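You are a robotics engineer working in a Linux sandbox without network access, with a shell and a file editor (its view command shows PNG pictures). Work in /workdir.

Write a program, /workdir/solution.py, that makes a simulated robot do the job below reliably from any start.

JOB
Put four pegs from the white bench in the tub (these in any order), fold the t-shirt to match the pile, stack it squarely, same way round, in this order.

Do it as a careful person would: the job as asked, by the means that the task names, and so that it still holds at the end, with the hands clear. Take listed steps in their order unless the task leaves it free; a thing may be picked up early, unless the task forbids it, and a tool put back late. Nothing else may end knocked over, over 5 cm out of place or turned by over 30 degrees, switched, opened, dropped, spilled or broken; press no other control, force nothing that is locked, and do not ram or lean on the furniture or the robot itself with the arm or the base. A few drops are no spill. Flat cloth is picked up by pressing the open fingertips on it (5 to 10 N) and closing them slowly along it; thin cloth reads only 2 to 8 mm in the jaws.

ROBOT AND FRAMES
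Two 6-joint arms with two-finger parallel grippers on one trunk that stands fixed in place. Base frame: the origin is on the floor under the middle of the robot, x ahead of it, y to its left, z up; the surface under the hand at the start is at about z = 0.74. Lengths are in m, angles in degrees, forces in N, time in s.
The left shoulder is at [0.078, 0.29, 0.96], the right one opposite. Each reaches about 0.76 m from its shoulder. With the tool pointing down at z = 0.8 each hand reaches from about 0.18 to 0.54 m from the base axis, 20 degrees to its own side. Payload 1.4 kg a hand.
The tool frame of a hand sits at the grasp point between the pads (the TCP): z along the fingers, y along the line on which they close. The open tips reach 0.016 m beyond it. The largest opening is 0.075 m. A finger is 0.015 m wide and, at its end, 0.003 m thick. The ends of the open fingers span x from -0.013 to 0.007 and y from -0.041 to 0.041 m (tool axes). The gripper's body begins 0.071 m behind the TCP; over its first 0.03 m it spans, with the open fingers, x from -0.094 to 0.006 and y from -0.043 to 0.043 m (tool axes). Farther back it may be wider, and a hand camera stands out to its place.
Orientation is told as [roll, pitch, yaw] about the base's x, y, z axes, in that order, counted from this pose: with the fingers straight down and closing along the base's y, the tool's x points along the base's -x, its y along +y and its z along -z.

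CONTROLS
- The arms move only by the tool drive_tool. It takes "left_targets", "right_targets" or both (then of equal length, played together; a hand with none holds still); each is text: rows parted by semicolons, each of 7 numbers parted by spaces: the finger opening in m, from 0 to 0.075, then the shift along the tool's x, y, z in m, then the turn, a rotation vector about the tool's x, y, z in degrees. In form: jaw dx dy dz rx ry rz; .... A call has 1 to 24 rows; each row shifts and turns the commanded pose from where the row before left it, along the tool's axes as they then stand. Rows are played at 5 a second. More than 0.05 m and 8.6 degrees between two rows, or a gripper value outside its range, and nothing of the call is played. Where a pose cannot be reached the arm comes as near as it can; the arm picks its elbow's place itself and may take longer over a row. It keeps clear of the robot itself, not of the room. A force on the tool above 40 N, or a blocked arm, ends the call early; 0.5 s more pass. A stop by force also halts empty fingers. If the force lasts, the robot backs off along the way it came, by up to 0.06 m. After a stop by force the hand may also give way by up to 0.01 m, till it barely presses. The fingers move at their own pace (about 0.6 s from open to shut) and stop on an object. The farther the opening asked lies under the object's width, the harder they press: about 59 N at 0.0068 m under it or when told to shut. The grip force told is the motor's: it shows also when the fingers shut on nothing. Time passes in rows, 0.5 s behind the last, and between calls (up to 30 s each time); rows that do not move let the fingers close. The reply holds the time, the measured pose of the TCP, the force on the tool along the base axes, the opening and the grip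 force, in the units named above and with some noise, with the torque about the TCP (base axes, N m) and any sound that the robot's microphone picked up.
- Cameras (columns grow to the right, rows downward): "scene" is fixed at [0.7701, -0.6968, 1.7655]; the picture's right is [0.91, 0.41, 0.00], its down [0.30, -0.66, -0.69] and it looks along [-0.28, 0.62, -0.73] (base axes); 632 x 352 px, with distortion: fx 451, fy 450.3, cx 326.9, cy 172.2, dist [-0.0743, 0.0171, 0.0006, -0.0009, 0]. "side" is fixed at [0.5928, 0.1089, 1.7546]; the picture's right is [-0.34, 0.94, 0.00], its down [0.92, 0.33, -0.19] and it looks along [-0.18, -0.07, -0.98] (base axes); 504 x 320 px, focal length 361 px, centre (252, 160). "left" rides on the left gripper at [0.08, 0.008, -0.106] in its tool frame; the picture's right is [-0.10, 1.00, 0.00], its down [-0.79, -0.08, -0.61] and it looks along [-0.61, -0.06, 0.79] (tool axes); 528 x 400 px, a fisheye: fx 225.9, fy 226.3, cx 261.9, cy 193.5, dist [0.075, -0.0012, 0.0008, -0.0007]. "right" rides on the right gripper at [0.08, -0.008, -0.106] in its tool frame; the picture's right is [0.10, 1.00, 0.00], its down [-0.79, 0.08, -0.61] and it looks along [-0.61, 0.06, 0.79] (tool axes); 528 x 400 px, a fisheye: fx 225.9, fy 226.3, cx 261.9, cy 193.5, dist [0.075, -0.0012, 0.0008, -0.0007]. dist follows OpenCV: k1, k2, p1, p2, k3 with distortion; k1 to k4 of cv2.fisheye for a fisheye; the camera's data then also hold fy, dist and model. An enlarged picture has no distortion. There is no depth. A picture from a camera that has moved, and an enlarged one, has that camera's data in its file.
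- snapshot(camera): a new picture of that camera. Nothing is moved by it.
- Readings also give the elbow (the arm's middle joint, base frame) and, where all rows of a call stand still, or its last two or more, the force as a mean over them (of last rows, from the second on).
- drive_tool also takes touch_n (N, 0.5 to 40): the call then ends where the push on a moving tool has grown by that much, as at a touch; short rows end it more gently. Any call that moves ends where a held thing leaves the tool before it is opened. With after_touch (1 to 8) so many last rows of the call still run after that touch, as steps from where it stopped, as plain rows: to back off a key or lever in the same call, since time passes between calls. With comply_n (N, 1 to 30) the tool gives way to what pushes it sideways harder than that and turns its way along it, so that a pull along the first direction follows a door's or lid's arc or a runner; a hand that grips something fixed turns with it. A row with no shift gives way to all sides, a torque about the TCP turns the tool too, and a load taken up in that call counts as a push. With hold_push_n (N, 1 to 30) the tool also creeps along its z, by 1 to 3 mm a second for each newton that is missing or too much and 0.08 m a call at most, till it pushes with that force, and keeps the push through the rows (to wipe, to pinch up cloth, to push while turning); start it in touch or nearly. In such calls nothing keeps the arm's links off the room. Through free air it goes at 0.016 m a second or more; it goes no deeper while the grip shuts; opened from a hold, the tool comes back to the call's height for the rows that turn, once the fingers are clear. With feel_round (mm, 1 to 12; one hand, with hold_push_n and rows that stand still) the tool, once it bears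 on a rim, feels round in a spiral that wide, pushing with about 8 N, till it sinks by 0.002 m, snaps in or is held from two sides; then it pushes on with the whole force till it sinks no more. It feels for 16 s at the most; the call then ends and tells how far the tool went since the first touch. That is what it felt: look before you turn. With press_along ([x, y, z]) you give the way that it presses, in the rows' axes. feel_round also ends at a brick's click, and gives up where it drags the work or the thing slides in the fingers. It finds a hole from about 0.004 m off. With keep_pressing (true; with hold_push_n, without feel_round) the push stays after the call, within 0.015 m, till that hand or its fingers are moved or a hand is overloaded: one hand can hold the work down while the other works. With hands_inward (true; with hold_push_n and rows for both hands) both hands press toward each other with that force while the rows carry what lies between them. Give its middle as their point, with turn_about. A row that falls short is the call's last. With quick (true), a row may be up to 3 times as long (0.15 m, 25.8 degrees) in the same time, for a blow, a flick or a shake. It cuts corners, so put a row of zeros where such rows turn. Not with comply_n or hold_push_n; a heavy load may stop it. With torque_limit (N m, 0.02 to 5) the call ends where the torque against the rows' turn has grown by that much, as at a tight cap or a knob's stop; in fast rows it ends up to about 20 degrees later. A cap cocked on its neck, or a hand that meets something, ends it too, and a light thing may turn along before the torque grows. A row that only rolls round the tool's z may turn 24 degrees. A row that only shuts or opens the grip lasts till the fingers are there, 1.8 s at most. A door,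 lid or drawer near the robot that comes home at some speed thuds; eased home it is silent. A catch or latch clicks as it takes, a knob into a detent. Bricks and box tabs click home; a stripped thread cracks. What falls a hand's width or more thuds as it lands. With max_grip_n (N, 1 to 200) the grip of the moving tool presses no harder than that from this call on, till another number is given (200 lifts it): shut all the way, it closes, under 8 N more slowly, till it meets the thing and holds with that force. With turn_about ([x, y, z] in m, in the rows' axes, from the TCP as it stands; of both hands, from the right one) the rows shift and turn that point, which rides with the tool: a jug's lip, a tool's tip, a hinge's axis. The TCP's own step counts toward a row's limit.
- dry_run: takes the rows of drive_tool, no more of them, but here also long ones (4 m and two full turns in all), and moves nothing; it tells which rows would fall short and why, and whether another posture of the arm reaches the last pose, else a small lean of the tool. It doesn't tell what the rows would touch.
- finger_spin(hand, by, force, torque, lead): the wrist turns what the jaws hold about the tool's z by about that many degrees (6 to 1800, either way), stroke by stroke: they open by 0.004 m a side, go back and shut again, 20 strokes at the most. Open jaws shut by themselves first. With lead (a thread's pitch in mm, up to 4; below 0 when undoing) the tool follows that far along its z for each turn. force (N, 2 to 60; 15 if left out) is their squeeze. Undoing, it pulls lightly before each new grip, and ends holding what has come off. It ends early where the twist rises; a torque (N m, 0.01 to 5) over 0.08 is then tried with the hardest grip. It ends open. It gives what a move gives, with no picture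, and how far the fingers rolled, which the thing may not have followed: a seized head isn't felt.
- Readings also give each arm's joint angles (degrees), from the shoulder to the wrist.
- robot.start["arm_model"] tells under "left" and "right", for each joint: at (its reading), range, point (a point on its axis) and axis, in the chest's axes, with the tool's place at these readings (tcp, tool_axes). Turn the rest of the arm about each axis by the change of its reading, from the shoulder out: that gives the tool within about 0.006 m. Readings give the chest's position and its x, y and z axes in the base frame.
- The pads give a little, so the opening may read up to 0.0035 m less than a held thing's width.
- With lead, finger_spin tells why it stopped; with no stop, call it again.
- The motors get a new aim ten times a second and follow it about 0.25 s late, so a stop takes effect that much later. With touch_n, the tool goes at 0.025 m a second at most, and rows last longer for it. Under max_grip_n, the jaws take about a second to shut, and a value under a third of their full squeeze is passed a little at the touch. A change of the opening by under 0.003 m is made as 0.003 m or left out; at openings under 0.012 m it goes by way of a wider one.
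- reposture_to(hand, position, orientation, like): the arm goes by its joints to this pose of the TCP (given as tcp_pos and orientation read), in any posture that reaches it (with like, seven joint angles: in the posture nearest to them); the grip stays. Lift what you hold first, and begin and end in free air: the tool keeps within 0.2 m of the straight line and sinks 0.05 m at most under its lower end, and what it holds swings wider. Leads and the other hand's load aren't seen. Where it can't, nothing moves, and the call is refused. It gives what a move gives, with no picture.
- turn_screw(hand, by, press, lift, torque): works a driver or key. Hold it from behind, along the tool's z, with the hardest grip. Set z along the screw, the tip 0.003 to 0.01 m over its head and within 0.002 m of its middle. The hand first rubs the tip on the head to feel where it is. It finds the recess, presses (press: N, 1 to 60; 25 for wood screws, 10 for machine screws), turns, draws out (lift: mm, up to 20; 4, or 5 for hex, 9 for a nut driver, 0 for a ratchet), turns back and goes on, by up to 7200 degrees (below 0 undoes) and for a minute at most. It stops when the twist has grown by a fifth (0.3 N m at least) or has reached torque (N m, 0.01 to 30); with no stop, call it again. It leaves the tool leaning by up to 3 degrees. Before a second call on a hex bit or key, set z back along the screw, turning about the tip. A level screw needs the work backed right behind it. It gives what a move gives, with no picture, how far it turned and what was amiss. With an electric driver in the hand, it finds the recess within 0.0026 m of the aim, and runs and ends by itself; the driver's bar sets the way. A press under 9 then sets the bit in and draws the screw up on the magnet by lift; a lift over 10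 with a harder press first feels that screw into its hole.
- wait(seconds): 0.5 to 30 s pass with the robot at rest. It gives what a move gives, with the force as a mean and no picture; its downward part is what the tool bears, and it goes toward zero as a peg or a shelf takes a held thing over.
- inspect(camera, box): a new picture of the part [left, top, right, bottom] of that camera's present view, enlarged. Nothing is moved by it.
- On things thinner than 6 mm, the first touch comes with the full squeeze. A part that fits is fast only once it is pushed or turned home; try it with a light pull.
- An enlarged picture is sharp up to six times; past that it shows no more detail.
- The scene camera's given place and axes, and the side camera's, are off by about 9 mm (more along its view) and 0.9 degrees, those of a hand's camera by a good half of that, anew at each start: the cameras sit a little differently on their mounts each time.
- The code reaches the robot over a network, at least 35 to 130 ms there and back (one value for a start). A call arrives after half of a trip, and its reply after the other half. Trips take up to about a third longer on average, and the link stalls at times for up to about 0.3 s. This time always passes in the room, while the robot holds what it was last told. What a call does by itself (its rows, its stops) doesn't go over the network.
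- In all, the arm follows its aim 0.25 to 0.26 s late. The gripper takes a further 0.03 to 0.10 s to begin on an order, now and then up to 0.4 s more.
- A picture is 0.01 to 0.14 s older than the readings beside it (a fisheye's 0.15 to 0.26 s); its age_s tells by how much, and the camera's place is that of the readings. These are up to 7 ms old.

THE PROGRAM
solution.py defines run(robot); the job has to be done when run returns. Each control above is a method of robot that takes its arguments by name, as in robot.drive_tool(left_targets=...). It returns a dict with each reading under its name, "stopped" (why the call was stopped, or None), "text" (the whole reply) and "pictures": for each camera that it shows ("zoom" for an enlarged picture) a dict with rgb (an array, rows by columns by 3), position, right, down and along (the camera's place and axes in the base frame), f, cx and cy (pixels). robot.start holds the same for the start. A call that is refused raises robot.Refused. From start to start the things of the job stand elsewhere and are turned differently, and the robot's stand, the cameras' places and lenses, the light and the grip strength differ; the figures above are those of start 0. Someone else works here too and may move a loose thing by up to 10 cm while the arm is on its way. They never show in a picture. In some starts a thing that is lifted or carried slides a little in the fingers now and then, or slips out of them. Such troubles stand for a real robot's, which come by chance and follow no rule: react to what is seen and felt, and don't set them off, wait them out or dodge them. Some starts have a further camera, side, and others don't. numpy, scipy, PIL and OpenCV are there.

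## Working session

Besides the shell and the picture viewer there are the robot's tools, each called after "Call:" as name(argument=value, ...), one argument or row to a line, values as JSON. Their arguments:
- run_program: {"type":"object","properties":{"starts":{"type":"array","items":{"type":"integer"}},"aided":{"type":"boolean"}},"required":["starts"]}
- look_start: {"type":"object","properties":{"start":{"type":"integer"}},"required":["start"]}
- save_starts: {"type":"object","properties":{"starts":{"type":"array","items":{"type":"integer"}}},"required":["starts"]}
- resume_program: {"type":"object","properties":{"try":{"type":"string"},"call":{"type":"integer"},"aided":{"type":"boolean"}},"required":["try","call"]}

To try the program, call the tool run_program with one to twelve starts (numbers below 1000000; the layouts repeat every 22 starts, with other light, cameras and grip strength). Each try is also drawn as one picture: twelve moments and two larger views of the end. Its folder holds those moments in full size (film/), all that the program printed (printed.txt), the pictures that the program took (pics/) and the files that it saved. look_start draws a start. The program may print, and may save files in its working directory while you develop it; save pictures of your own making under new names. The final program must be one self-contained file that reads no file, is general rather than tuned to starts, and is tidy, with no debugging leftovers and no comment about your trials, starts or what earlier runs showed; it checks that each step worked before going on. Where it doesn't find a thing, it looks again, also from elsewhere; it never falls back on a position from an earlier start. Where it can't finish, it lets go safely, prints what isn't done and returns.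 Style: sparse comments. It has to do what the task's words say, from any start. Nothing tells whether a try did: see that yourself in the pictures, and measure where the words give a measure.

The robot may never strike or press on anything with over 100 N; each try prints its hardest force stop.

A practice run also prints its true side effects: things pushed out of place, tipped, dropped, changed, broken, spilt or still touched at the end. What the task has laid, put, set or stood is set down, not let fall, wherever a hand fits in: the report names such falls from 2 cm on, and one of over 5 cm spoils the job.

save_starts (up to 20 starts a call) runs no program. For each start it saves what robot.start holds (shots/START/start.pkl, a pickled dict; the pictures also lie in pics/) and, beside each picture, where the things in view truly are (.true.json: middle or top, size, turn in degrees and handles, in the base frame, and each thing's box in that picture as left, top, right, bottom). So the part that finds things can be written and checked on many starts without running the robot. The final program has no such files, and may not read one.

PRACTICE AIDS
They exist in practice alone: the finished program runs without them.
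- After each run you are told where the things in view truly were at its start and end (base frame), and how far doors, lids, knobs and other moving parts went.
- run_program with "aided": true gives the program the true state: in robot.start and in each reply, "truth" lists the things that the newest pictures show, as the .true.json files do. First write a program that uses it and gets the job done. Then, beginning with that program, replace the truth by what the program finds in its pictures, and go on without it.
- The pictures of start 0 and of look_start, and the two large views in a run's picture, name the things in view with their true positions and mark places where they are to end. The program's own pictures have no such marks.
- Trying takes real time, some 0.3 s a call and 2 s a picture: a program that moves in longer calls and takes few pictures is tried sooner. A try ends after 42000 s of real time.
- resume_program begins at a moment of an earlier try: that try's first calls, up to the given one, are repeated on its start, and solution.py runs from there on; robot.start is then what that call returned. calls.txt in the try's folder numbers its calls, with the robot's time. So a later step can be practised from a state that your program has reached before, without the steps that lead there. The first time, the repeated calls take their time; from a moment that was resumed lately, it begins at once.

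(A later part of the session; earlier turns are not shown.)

```bash
cd /workdir; cat src/a_kin.py src/b_cam.py src/c_body.py
```

```text
import contextlib
import itertools
from collections import namedtuple

import cv2
import numpy as np
from scipy import ndimage, optimize
from scipy.spatial import cKDTree
from scipy.spatial.transform import Rotation

HANDS = ("left", "right")
SIGN = {"left": 1.0, "right": -1.0}
OTHER = {"left": "right", "right": "left"}
UP = np.array([0.0, 0.0, 1.0])
DOWNWARD = np.diag([-1.0, 1.0, -1.0])
BENCH = 0.74
OPEN = 0.075
TIP = 0.016
JOINTS = [0, 1, 3, 4, 5, 6]
STRAIGHT = 12.0
STIFFNESS = np.array([75.0, 75, 75, 14, 14, 14])
HAND_BALLS = np.array([[-0.044, 0, -0.168, 0.036], [-0.048, 0, -0.11, 0.043],
                       [0.038, 0, -0.11, 0.012], [0.092, 0, -0.118, 0.02]])
FINGER_BALLS = np.array([[-0.078, 0.013, -0.063, 0.021], [-0.014, 0.013, -0.064, 0.021],
                         [-0.009, 0.005, -0.026, 0.014], [-0.003, 0.001, 0.005, 0.011]])


class Failure(Exception):
    """A step could not be done."""


# ---------------------------------------------------------------- geometry

def unit(v):
    v = np.asarray(v, float)
    return v / (np.linalg.norm(v, axis=-1, keepdims=True) + 1e-12)


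def norm(v):
    return np.linalg.norm(v, axis=-1)


def wrap(angle, period=360.0):
    return (angle + period / 2) % period - period / 2


def heading(v):
    v = np.asarray(v, float)
    return np.degrees(np.arctan2(v[..., 1], v[..., 0]))


def way(angle):
    return np.stack([np.cos(np.radians(angle)), np.sin(np.radians(angle))], -1)


def at(xy, z):
    xy = np.asarray(xy, float)
    return np.stack(np.broadcast_arrays(xy[..., 0], xy[..., 1], z), -1)


def turn(vector):
    vector = np.array(vector, float)
    return Rotation.from_rotvec(vector.reshape(-1, 3), degrees=True).as_matrix().reshape(vector.shape + (3,))


def turn_of(matrix):
    return Rotation.from_matrix(matrix).as_rotvec(degrees=True)


def apply(matrix, vector):
    return (matrix @ vector[..., None])[..., 0]


def facing(yaw, lean=0.0, toward=None):
    """Tool axes: fingers down, turned by yaw, then with the tips leant toward a heading."""
    yaw, lean, toward = np.broadcast_arrays(yaw, lean, yaw if toward is None else toward)
    return turn(at(way(toward - 90), 0) * lean[..., None]) @ turn(UP * yaw[..., None]) @ DOWNWARD


class Frame:
    """A place and a heading on the bench; its own axes run ahead and to the left."""

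    def __init__(self, origin, yaw):
        self.origin, self.yaw = np.array(origin[:2], float), float(wrap(yaw))
        self.axes = way([self.yaw, self.yaw + 90])

    def world(self, points):
        return np.asarray(points, float) @ self.axes + self.origin

    def local(self, points):
        return (np.asarray(points, float)[..., :2] - self.origin) @ self.axes.T


class Arm:
    """Kinematics of one arm, from the robot's arm model; all of it works on stacks of poses."""

    def __init__(self, hand, model, chest):
        self.hand = hand
        self.q0 = np.array(model["at"], float)[JOINTS]
        self.range = np.array(model["range"], float)[JOINTS]
        self.point = np.array(model["point"], float)[JOINTS] + chest
        self.axis = unit(np.array(model["axis"], float)[JOINTS])
        self.tcp0 = np.array(model["tcp"], float) + chest
        self.axes0 = Rotation.from_matrix(np.array(model["tool_axes"], float).T).as_matrix()
        p, a = self.point, self.axis
        along = np.linalg.lstsq(np.c_[a[4], -a[5]], p[5] - p[4], rcond=None)[0][0]
        wrist = p[4] = p[4] + along * a[4]
        self.base = p[0][:2]
        self.offset = self.axes0.T @ (self.tcp0 - wrist)
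        self.shoulder = np.array([norm(p[1][:2] - self.base), p[1][2]])
        self.links = [norm(p[2] - p[1]), norm(p[3] - p[2]), norm(wrist - p[3])]
        across = np.cross(UP, at(unit(wrist[:2] - self.base), 0))
        self.sense = np.sign([a[0][2], 1, 1, 1, a[4] @ np.cross(wrist - p[3], across), a[5] @ self.axes0[:, 2]])
        upper, fore, _ = self.links
        self.longest = np.sqrt(upper ** 2 + fore ** 2 + 2 * upper * fore * np.cos(np.radians(STRAIGHT)))
        self.zero = self.bias = np.zeros(6)
        self.zero = self.q0 - self.solve(self.tcp0, self.axes0)[0]
        knee = p[2] + 0.035 * unit(p[3] - p[2]) + 0.04 * np.cross(unit(p[3] - p[2]), across)
        self.flesh = {1: np.c_[np.linspace(p[1], p[2], 5)[1:], [0.048, 0.048, 0.048, 0.058]],
                      2: np.c_[np.linspace(knee, p[3], 6), [0.084, 0.055, 0.044, 0.042, 0.046, 0.051]],
                      3: np.c_[[wrist + 0.068 * a[4] * self.sense[4]], [0.044]]}

    def chain(self, q):
        """The rotation and shift that each joint's link has made since the start."""
        rot, shift = np.eye(3), np.zeros(3)
        steps = turn(self.axis * (np.asarray(q) + self.bias - self.q0)[..., None])
        for point, step in zip(self.point, np.moveaxis(steps, -3, 0)):
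            rot, shift = rot @ step, apply(rot, point - step @ point) + shift
            yield rot, shift

    def forward(self, q):
        rot, shift = list(self.chain(q))[-1]
        return rot @ self.tcp0 + shift, rot @ self.axes0

    def balls(self, q, jaw=OPEN):
        """Balls (x, y, z, radius) that cover the arm; the last four are the fingers' ends."""
        links = list(self.chain(q))
        finger = FINGER_BALLS + [0, jaw / 2, 0, 0]
        hand = np.vstack([HAND_BALLS, np.stack([finger, finger * [1, -1, 1, 1]], 1).reshape(-1, 4)])
        parts = {**self.flesh, 5: np.c_[self.tcp0 + hand[:, :3] @ self.axes0.T, hand[:, 3]]}
        centres = np.concatenate([part[:, :3] @ np.swapaxes(links[i][0], -1, -2) + links[i][1][..., None, :]
                                  for i, part in parts.items()], -2)
        radii = np.concatenate([part[:, 3:] for part in parts.values()])
        return np.concatenate([centres, radii + 0 * centres[..., :1]], -1)

    def solve(self, pos, axes):
        """Joint readings for a pose, and the room (degrees) that each joint has left."""
        wrist = pos - axes @ self.offset
        flat = wrist[..., :2] - self.base
        radius = norm(flat) + 1e-9
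        c, s = flat[..., 0] / radius, flat[..., 1] / radius
        x, z = ((c * v[..., 0] + s * v[..., 1], c * v[..., 1] - s * v[..., 0], v[..., 2])
                for v in (axes[..., 0], axes[..., 2]))
        pitch, side = np.arctan2(z[0], -z[2]), np.arcsin(np.clip(z[1], -1, 1))
        cp, sp = np.sin(pitch), np.cos(pitch)
        roll = np.arctan2(x[0] * z[1] * cp + x[1] * (z[2] * sp - z[0] * cp) - x[2] * z[1] * sp,
                          x[0] * sp + x[2] * cp)
        upper, fore, last = self.links
        r, h = radius - last * cp - self.shoulder[0], wrist[..., 2] + last * sp - self.shoulder[1]
        cos_bend = (r * r + h * h - upper ** 2 - fore ** 2) / (2 * upper * fore)
        bend = np.arccos(np.clip(cos_bend, -1, 1))
        first = -np.arctan2(h, r) - np.arctan2(fore * np.sin(bend), upper + fore * np.cos(bend))
        raw = np.degrees(np.stack([np.arctan2(s, c), first, bend, np.pi / 2 - pitch - first - bend, side, roll], -1))
        middle = self.range.mean(1)
        q = middle + wrap(self.zero + self.sense * raw - self.bias - middle)
        room = np.minimum(q - self.range[:, 0], self.range[:, 1] - q)
        room[..., 2] = np.minimum(2 + 500 * (self.longest - np.hypot(r, h)), self.range[2, 1] - q[..., 2])
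        return q, room

    def outreach(self, q):
        """How far the wrist is ahead of the axis of the first joint."""
        pitches = np.cumsum(np.radians(q + self.bias - self.zero)[..., 1:4], -1)
        return self.shoulder[0] + np.cos(pitches) @ self.links

    def pressing(self, q):
        """By how much the joints' aims must lead them for the fingertips to press down with one newton."""
        pos, axes = self.forward(q)
        levers = [np.cross(rot @ axis, pos + TIP * axes[:, 2] - rot @ point - shift)[2]
                  for axis, point, (rot, shift) in zip(self.axis, self.point, self.chain(q))]
        return np.degrees(-np.array(levers) / STIFFNESS)

    def bearing(self, xy):
        return heading(np.asarray(xy)[..., :2] - self.base)
# ---------------------------------------------------------------- cameras

class View:
    """One picture with its lens and its (correctable) pose."""

    def __init__(self, picture, name):
        self.name = name
        self.rgb = np.ascontiguousarray(picture["rgb"], np.uint8)
        self.pos = np.array(picture["position"], float)
        axes = np.array([picture["right"], picture["down"], picture["along"]], float).T
        self.axes = Rotation.from_matrix(axes).as_matrix()
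        self.focal = np.array([picture["f"], picture.get("fy", picture["f"])], float)
        self.centre = np.array([picture["cx"], picture["cy"]], float) - 0.5
        self.model = picture.get("model")
        self.dist = np.array(picture.get("dist", np.zeros(5)), float)
        self.size = np.array(self.rgb.shape[1::-1])

    def _bend(self, xy):
        k, r2 = self.dist, (xy ** 2).sum(-1, keepdims=True)
        x, y = xy[..., :1], xy[..., 1:]
        shear = np.concatenate([2 * k[2] * x * y + k[3] * (r2 + 2 * x * x),
                                k[2] * (r2 + 2 * y * y) + 2 * k[3] * x * y], -1)
        return xy * (1 + r2 * (k[0] + r2 * (k[1] + r2 * k[4]))) + shear

    def _spread(self, angle):
        k, a2 = self.dist, angle ** 2
        return angle * (1 + a2 * (k[0] + a2 * (k[1] + a2 * (k[2] + a2 * k[3]))))

    def project(self, points):
        c = (np.asarray(points, float) - self.pos) @ self.axes
        if self.model == "fisheye":
            r = norm(c[..., :2])[..., None] + 1e-12
            angle = np.arctan2(r, c[..., 2:])
            xy, seen = c[..., :2] / r * self._spread(angle), angle < 1.05
        else:
            xy = c[..., :2] / np.maximum(c[..., 2:], 1e-6)
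            seen = norm(xy)[..., None] < 1.6
            xy = self._bend(np.clip(xy, -2, 2))
        return np.where(seen, xy * self.focal + self.centre, -1e4)

    def local_rays(self, pixels):
        goal = (np.asarray(pixels, float) - self.centre) / self.focal
        if self.model == "fisheye":
            r = norm(goal)[..., None] + 1e-12
            table = np.linspace(0, 1.5, 300)
            angle = np.interp(r, self._spread(table), table)
            return np.concatenate([goal / r * np.sin(angle), np.cos(angle)], -1)
        xy = goal.copy()
        for _ in range(10):
            xy += goal - self._bend(xy)
        return unit(np.concatenate([xy, np.ones_like(xy[..., :1])], -1))

    def ground(self, pixels, z=BENCH):
        rays = self.local_rays(pixels) @ self.axes.T
        return (self.pos + rays * ((z - self.pos[2]) / np.minimum(rays[..., 2], -1e-3))[..., None])[..., :2]

    def inside(self, pixels, border=0):
        return ((pixels >= border) & (pixels <= self.size - 1 - border)).all(-1)
# ---------------------------------------------------------------- motion

# How firmly a hand's yaw, lean and sideways tilt are held to the wish, per degree.
LOOSE = (0.004, 0.008, 0.008)
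LEVEL = (0.03, 0.02, 0.6)
SQUARE = (0.1, 0.02, 0.3)
SUPPLE = (0.04, 0.025, 0.025)
STIFF = (0.2, 0.1, 0.1)
RIGID = (0.6, 0.6, 0.6)
PARK = np.array([26.0, -32, 66, 83, 70, 83])
TRUNK_HALF = np.array([0.125, 0.38])
TRUNK_TOP = 0.884
TRUNK_MARGIN = np.repeat([0.016, 0.032], [11, 12])

# A place for the fingertips, with the yaw and slant wished there and the tie to the station before.
Station = namedtuple("Station", "tip yaw firm tie slant", defaults=(LOOSE, SUPPLE, (0, 0)))
Plan = namedtuple("Plan", "cost poses")
Row = namedtuple("Row", "pos axes jaw press", defaults=(0,))


def tool_axes(angles):
    yaw, lean, tilt = np.moveaxis(np.asarray(angles, float), -1, 0)
    return turn(UP * yaw[..., None]) @ turn(np.stack([tilt, -lean, 0 * yaw], -1)) @ DOWNWARD


def tip_of(pose):
    return pose[0] + TIP * pose[1][:, 2]


def yaw_of(pose):
    return heading(pose[1][:, 1]) - 90


def apart(a, b):
    """For each ball of a, its gap to the nearest ball of b."""
    p, q = a[..., :3], np.swapaxes(b[..., :3], -1, -2)
    squares = (p * p).sum(-1)[..., None] + (q * q).sum(-2)[..., None, :] - 2 * p @ q
    return (np.sqrt(np.maximum(squares, 0)) - b[..., None, :, 3]).min(-1) - a[..., 3]


def strain_of(slack, softness):
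    """Grows smoothly as a limit is neared."""
    excess = (2 - slack) / softness
    return 0.6 * (np.log1p(np.exp(np.clip(excess, -12, 12))) + np.maximum(excess - 12, 0))


class Room:
    """What the arms have to keep clear of: the bench, the wall on the left, and upright boxes."""

    def __init__(self):
        self.wall = 0.47
        self.boxes = {"trunk": (Frame((0, 0), 0), TRUNK_HALF, TRUNK_TOP - 0.046, TRUNK_TOP),
                      "post": (Frame((0, 0), 0), (0.04, 0.04), 0.9, 2.0)}

    def clearance(self, balls, caution):
        x, y, z, radius = np.moveaxis(balls, -1, 0)
        pressed_in = np.maximum(BENCH - (z - radius)[..., -2:].min(-1, keepdims=True), 0)
        gap = np.minimum(z + pressed_in - BENCH, self.wall - y)
        for name, (frame, half, low, high) in self.boxes.items():
            (c, s), dx, dy = frame.axes[0], x - frame.origin[0], y - frame.origin[1]
            off = np.array([abs(c * dx + s * dy) - half[0], abs(c * dy - s * dx) - half[1],
                            np.maximum(low - z, z - high)])
            margin = TRUNK_MARGIN + caution if name == "trunk" else 0
            gap = np.minimum(gap, np.sqrt((np.maximum(off, 0) ** 2).sum(0)) + np.minimum(off.max(0), 0) - margin)
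        return gap - radius


class Body:
    """The two arms: where they truly are, and how they can get to other places."""

    def __init__(self, robot):
        self.robot = robot
        self.now = robot.start
        self.room = Room()
        chest = np.array(self.now["chest position"], float)
        self.arm, self.model = ({h: Arm(h, self.now["arm_model"][h], chest) for h in HANDS} for _ in range(2))
        self.order = {h: self.reading(h) for h in HANDS}
        self.row = {h: Row(*self.pose(h), OPEN) for h in HANDS}
        self.aim = {h: self.joints(h) for h in HANDS}
        self.unsure, self.caution, self.urge = set(), 0.0, 0.0

    def reading(self, hand):
        angles = self.now[hand + "_orientation"]
        return (np.array(self.now[hand + "_tcp_pos"], float),
                Rotation.from_euler("xyz", angles, degrees=True).as_matrix() @ DOWNWARD)

    def joints(self, hand):
        return self.model[hand].solve(*self.reading(hand))[0]

    def pose(self, hand):
        return self.arm[hand].forward(self.joints(hand))

    def tip(self, hand):
        return tip_of(self.pose(hand))

    def width(self, hand):
        return self.now[hand + "_gripper_width"]

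    def force(self, hand):
        return np.array(self.now[hand + "_contact_force"], float)

    def gaps(self, joints, jaws):
        """For each arm named, the room that its balls leave to the other arm and to the things around."""
        balls = {h: self.arm[h].balls(joints[h] if h in joints else PARK, jaws[h]) for h in HANDS}
        return {h: (apart(balls[h], balls[OTHER[h]]), self.room.clearance(balls[h], self.caution)) for h in joints}

    def slack(self, hands, tips, angles, jaw):
        """How far these poses are from every limit; one unit is a degree or 2 mm."""
        axes = tool_axes(angles)
        solved = {h: self.arm[h].solve(tips[:, i] - TIP * axes[..., i, :, 2], axes[..., i, :, :])
                  for i, h in enumerate(hands)}
        parts = [room - 3 for _, room in solved.values()]
        for other, around in self.gaps({h: q for h, (q, _) in solved.items()}, dict.fromkeys(HANDS, jaw)).values():
            parts += [(other[..., :-4] - 0.016 - self.caution) * 500, (around[..., :-4] - 0.005) * 500]
        return np.concatenate(parts, -1)

    def first_guesses(self, hand, stations, flips):
        """Wished and trial angles of one hand, for each way round that it may be turned."""
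        arm, tips = self.arm[hand], np.array([s.tip for s in stations])
        out, leans = arm.bearing(tips), np.arange(5.0, 110, 5)[:, None]
        for flip in flips:
            yaw = np.array([s.yaw for s in stations], float)
            off = wrap((yaw - out).mean() + flip)
            yaw += off - (yaw - out).mean()
            if abs(off) < 125 or len(flips) == 1:
                start = out + np.clip(yaw - out, -100, 100)
                trial = np.dstack([start + 0 * leans, leans[..., None] * way(out - start)])
                axes = tool_axes(trial)
                room = arm.solve(tips - TIP * axes[..., 2], axes)[1].min(-1)
                slants = [Frame((0, 0), angle).local(s.slant) for angle, s in zip(yaw, stations)]
                yield np.c_[yaw, slants], trial[np.minimum(room, 7).argmax(0), np.arange(len(yaw))]

    def plan(self, paths, jaw=0.05, flips=(0, 180)):
        """Poses through the stations of each hand, the other being parked; None if there are none."""
        hands = list(paths)
        tips, firm, tie = (np.stack([[s[k] for s in paths[h]] for h in hands], 1).astype(float) for k in (0, 2, 3))
        if max(norm(tips[:, i, :2] - self.arm[h].base).max() for i, h in enumerate(hands)) > 0.76:
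            return None
        guesses = list(itertools.product(*(self.first_guesses(h, paths[h], flips) for h in hands)))
        count, size = len(tips), 3 * len(hands)
        wish, x = np.array(guesses).transpose(2, 0, 3, 1, 4).reshape(2, -1, count * size)
        steps = tie.reshape(-1, 1)[size:] * (np.eye(count * size)[size:] - np.eye(count * size)[:-size])
        spring = np.diag(firm.ravel() ** 2) + steps.T @ steps
        nudges = np.vstack([np.zeros(size), 0.1 * np.eye(size)]).reshape(-1, 1, 1, len(hands), 3)
        best, lowest = None, np.full(len(x), np.inf)
        for stride in np.geomspace(22, 1.5, 20):
            slack = self.slack(hands, tips, x.reshape(-1, count, len(hands), 3) + nudges, jaw)
            strain = strain_of(slack, max(stride / 4, 1))
            pull = (x - wish) @ spring
            cost = (pull * (x - wish)).sum(1) + (strain_of(slack[0], 1) ** 2).sum((1, 2))
            for k in np.flatnonzero(slack[0].min((1, 2)) > -0.5):
                if best is None or cost[k] < best[0]:
                    best = cost[k], x[k].copy()
            slope = (strain[1:] - strain[0]).transpose(1, 2, 0, 3) / 0.1
            matrix = np.tile(spring + 2e-4 * np.eye(count * size), (len(x), 1, 1))
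            for k in range(count):
                part = slice(k * size, (k + 1) * size)
                matrix[:, part, part] += slope[:, k] @ np.swapaxes(slope[:, k], 1, 2)
            step = np.linalg.solve(matrix, (pull + apply(slope, strain[0]).reshape(len(x), -1))[..., None])[..., 0]
            x = x - step * np.minimum(1, stride / (abs(step).max(1, keepdims=True) + 1e-9))
            lowest = np.minimum(lowest, cost)
            going = (abs(step).max(1) > 0.7) & ((stride > 10) | (lowest < 3 * (best[0] if best else 100) + 5))
            x, wish, lowest = x[going], wish[going], lowest[going]
            if not len(x):
                break
        if best is None or best[0] > 150:
            return None
        axes = tool_axes(best[1].reshape(count, -1, 3))
        return Plan(best[0], {h: list(zip(tips[:, i] - TIP * axes[:, i, :, 2], axes[:, i]))
                              for i, h in enumerate(hands)})

    def drive(self, rows, **options):
        """One call with rows for one hand or both; tells whether all of them ran."""
        for hand, path in rows.items():
            arm, text = self.arm[hand], []
            aims = arm.solve(np.array([row.pos for row in path]), np.array([row.axes for row in path]))[0]
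            leads = [row.press * arm.pressing(q) if row.press else 0 * q for row, q in zip(path, aims)]
            for pos, axes, row in zip(*self.model[hand].forward(aims + leads), path):
                last_pos, last_axes = self.order[hand]
                shift, spin = last_axes.T @ (pos - last_pos), turn_of(last_axes.T @ axes)
                if norm(shift) > 0.0499 or norm(spin) > 8.55:
                    options["quick"] = True
                self.order[hand] = pos, axes
                text.append(" ".join("%.5f" % v for v in (row.jaw, *shift, *spin)))
            self.row[hand], self.aim[hand] = path[-1], aims[-1]
            options[hand + "_targets"] = "; ".join(text)
        self.now = self.robot.drive_tool(**options)
        short = "out of reach" in self.now["text"]
        if short:
            self.unsure |= set(rows)
            self.caution = min(self.caution + 0.003 * ("would meet" in self.now["text"]), 0.009)
        if self.now["stopped"] or short and any(self.strayed(h) for h in rows):
            for hand in rows:
                self.stand(hand, self.reading(hand))
            return False
        return True

    def stand(self, hand, pose):
        self.order[hand], self.aim[hand] = pose, self.model[hand].solve(*pose)[0]
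        self.row[hand] = self.row[hand]._replace(press=0)

    def strayed(self, hand):
        row, (pos, axes) = self.row[hand], self.pose(hand)
        return norm(row.pos - pos) > 0.025 or norm(turn_of(row.axes.T @ axes)) > 8

    def park(self):
        """Takes both hands up and back, where they hide nothing and see the whole bench."""
        for _ in range(3):
            with contextlib.suppress(Failure):
                if Move(self).park().attempt():
                    break
        else:
            self.unsure = set(HANDS)
        for hand in sorted(self.unsure):
            pos, axes = self.model[hand].forward(PARK)
            angles = Rotation.from_matrix(axes @ DOWNWARD).as_euler("xyz", degrees=True)
            self.now = self.robot.reposture_to(hand=hand, position=pos.tolist(), orientation=angles.tolist(),
                                               like=np.insert(PARK, 2, 0).tolist())
            self.stand(hand, self.reading(hand) if self.now["stopped"] else (pos, axes))
            self.unsure.remove(hand)


class Move:
    """Collects the rows of a movement of one hand or both, and plays them."""

    def __init__(self, body):
        self.body = body
        self.rows = {h: [Row(*body.arm[h].forward(body.aim[h]), *body.row[h][2:])] for h in HANDS}
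        self.moving = set()

    def last(self, hand):
        return self.rows[hand][-1]

    def add(self, rows):
        self.moving |= set(rows)
        count = max(map(len, rows.values()), default=0)
        for hand in HANDS:
            self.rows[hand] += rows.get(hand, [self.last(hand)] * count)
        return self

    def follow(self, paths, speed=0.25, jaw=None):
        """Straight lines through the poses of each hand, kept in step; the fingers go to an opening meanwhile."""
        first = {h: self.last(h) for h in paths}
        pos, axes = ({h: np.array([p[k] for p in [first[h], *path]]) for h, path in paths.items()} for k in (0, 1))
        spins = {h: turn_of(np.swapaxes(a[:-1], 1, 2) @ a[1:]) for h, a in axes.items()}
        opening = {h: 0 if jaw is None else jaw - first[h].jaw for h in paths}
        effort = np.max([np.maximum(np.maximum(norm(np.diff(pos[h], axis=0)), abs(opening[h]) / 2) * 5 / speed,
                                    norm(spins[h]) / min(8 + 40 * speed, 24)) for h in paths], 0)
        done = np.r_[0, np.cumsum(effort + 1e-9)]
        shares = np.linspace(0, 1, max(int(done[-1] + 0.97), 1) + 1)[1:]
        marks = np.interp(shares * done[-1], done, np.arange(len(done)))
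        legs = np.minimum(marks.astype(int), len(effort) - 1)
        return self.add({h: [Row(pos[h][k] + part * (pos[h][k + 1] - pos[h][k]), axes[h][k] @ turn(part * spins[h][k]),
                                 first[h].jaw + share * opening[h], first[h].press)
                             for k, part, share in zip(legs, marks - legs, shares)] for h in paths})

    def take(self, plan, first, last=None, speed=0.25, jaw=None):
        """Follows a plan from one of its stations to another."""
        last = first if last is None else last
        return self.follow({h: p[first:last + 1 or None] for h, p in plan.poses.items()}, speed, jaw)

    def grip(self, hands, jaw, rows=1):
        """Works the fingers over so many rows; the slight jiggle keeps these rows short."""
        shares = np.linspace(0, 1, rows + 1)[1:]
        return self.add({h: [Row(pos + UP * 2e-4 * (k % 2 - 0.5), axes, was + (jaw - was) * share, press)
                             for k, share in enumerate(shares)] for h in hands for pos, axes, was, press in [self.last(h)]})

    def press(self, hands, force, rows=1):
        """Changes the force with which the fingertips bear on what is under them."""
        return self.add({h: [self.last(h)._replace(press=press) for press in np.linspace(self.last(h).press, force, rows + 1)[1:]]
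                         for h in hands})

    def pause(self, rows):
        return self.add({h: [self.last(h)] * rows for h in self.moving})

    def swing(self, goals, jaws=()):
        """Takes the hands by their joints to these joint angles, bending round what is in the way."""
        body, share = self.body, np.linspace(0, 1, 21)[:, None]
        first = {h: body.arm[h].solve(*self.last(h)[:2])[0] for h in HANDS}
        jaws = {h: jaws[h] if h in jaws else self.last(h).jaw for h in HANDS}
        goals = {h: q for h, q in goals.items() if abs(q - first[h]).max() > 0.3 or jaws[h] != self.last(h).jaw}
        if not goals:
            return self
        dice, best = np.random.default_rng(0), (-np.inf, None)
        for sizes in (np.zeros(5), np.linspace(4, 20, 25), np.linspace(15, 45, 50)):
            ways, stagger = dict(first), np.resize([0, 0.25, -0.25, 0.5, -0.5], (len(sizes), 1, 1)) * (len(goals) - 1)
            for h, goal in goals.items():
                done = np.clip((share - np.maximum(SIGN[h] * stagger, 0)) / (1 - abs(stagger)), 0, 1)
                bulge = dice.normal([-0.2, -0.5, 0, -0.2, 0, 0], [0.6, 0.4, 0.6, 0.6, 0.4, 0.4], (len(sizes), 1, 6))
                ways[h] = first[h] + (goal - first[h]) * done + bulge * sizes[:, None, None] * np.sin(np.pi * done)
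                ways[h] = np.clip(ways[h], body.arm[h].range[:, 0] + [1, 1, 8, 1, 1, 1], body.arm[h].range[:, 1] - 1)
            gaps = body.gaps(ways, jaws)
            ahead = [body.arm[h].outreach(ways[h])[..., None] - 0.03 for h in goals]
            gaps = np.concatenate([gap for h in goals for gap in gaps[h]] + ahead, -1)
            grown = 0.1 * np.maximum(share - abs(stagger), 0)
            need = np.minimum(np.minimum(gaps[:, :1] + grown, gaps[:, -1:] + grown[:, ::-1]), 0.035)
            spare = np.minimum((gaps - need).min((1, 2)) + 0.012, 0)
            if spare.max() > best[0]:
                best = spare.max(), {h: ways[h][spare.argmax()] for h in goals}
            if best[0] >= 0:
                break
        if sizes[0] > 10: log("swing", best[0])  #DEV
        if best[0] < -0.02:
            raise Failure("there is no clear way for the arm")
        effort = 1e-9
        for h, q in best[1].items():
            pos, axes = body.arm[h].forward(q)
            spins = turn_of(np.swapaxes(axes[:-1], 1, 2) @ axes[1:])
            effort = np.maximum(effort, np.max([norm(np.diff(pos, axis=0)) / 0.12, norm(spins) / 22,
                                                abs(np.diff(q, axis=0)).max(1) / 20], 0))
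        done = np.r_[0, np.cumsum(effort)]
        pace = np.r_[0.6, np.ones(max(int(np.ceil(done[-1] - 1.5)), 0)), 0.65, 0.25]
        marks = np.cumsum(pace) * done[-1] / pace.sum()
        return self.add({h: [Row(*pose, jaws[h]) for pose in zip(*body.arm[h].forward(
            np.array([np.interp(marks, done, column) for column in q.T]).T))] for h, q in best[1].items()})

    def begin(self, plan, jaw=None, station=0):
        """Swings to a station of a plan, and parks the hand that has no part in it."""
        return self.swing({h: self.body.arm[h].solve(*plan.poses[h][station])[0] if h in plan.poses else PARK
                           for h in HANDS}, {h: jaw for h in plan.poses if jaw is not None})

    def park(self):
        return self.swing(dict.fromkeys(HANDS, PARK), {h: 0.015 for h in HANDS if self.last(h).jaw}).pause(1)

    def attempt(self, **options):
        count = len(self.rows["left"]) - 1
        return not count or all(self.body.drive({h: [self.rows[h][k] for k in part] for h in self.moving}, **options)
                                for part in np.array_split(np.arange(1, count + 1), -(-count // 24)))

    def play(self, **options):
        if not self.attempt(**options):
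            raise Failure("a movement was stopped (%s)" % (self.body.now["stopped"] or "out of reach"))
```

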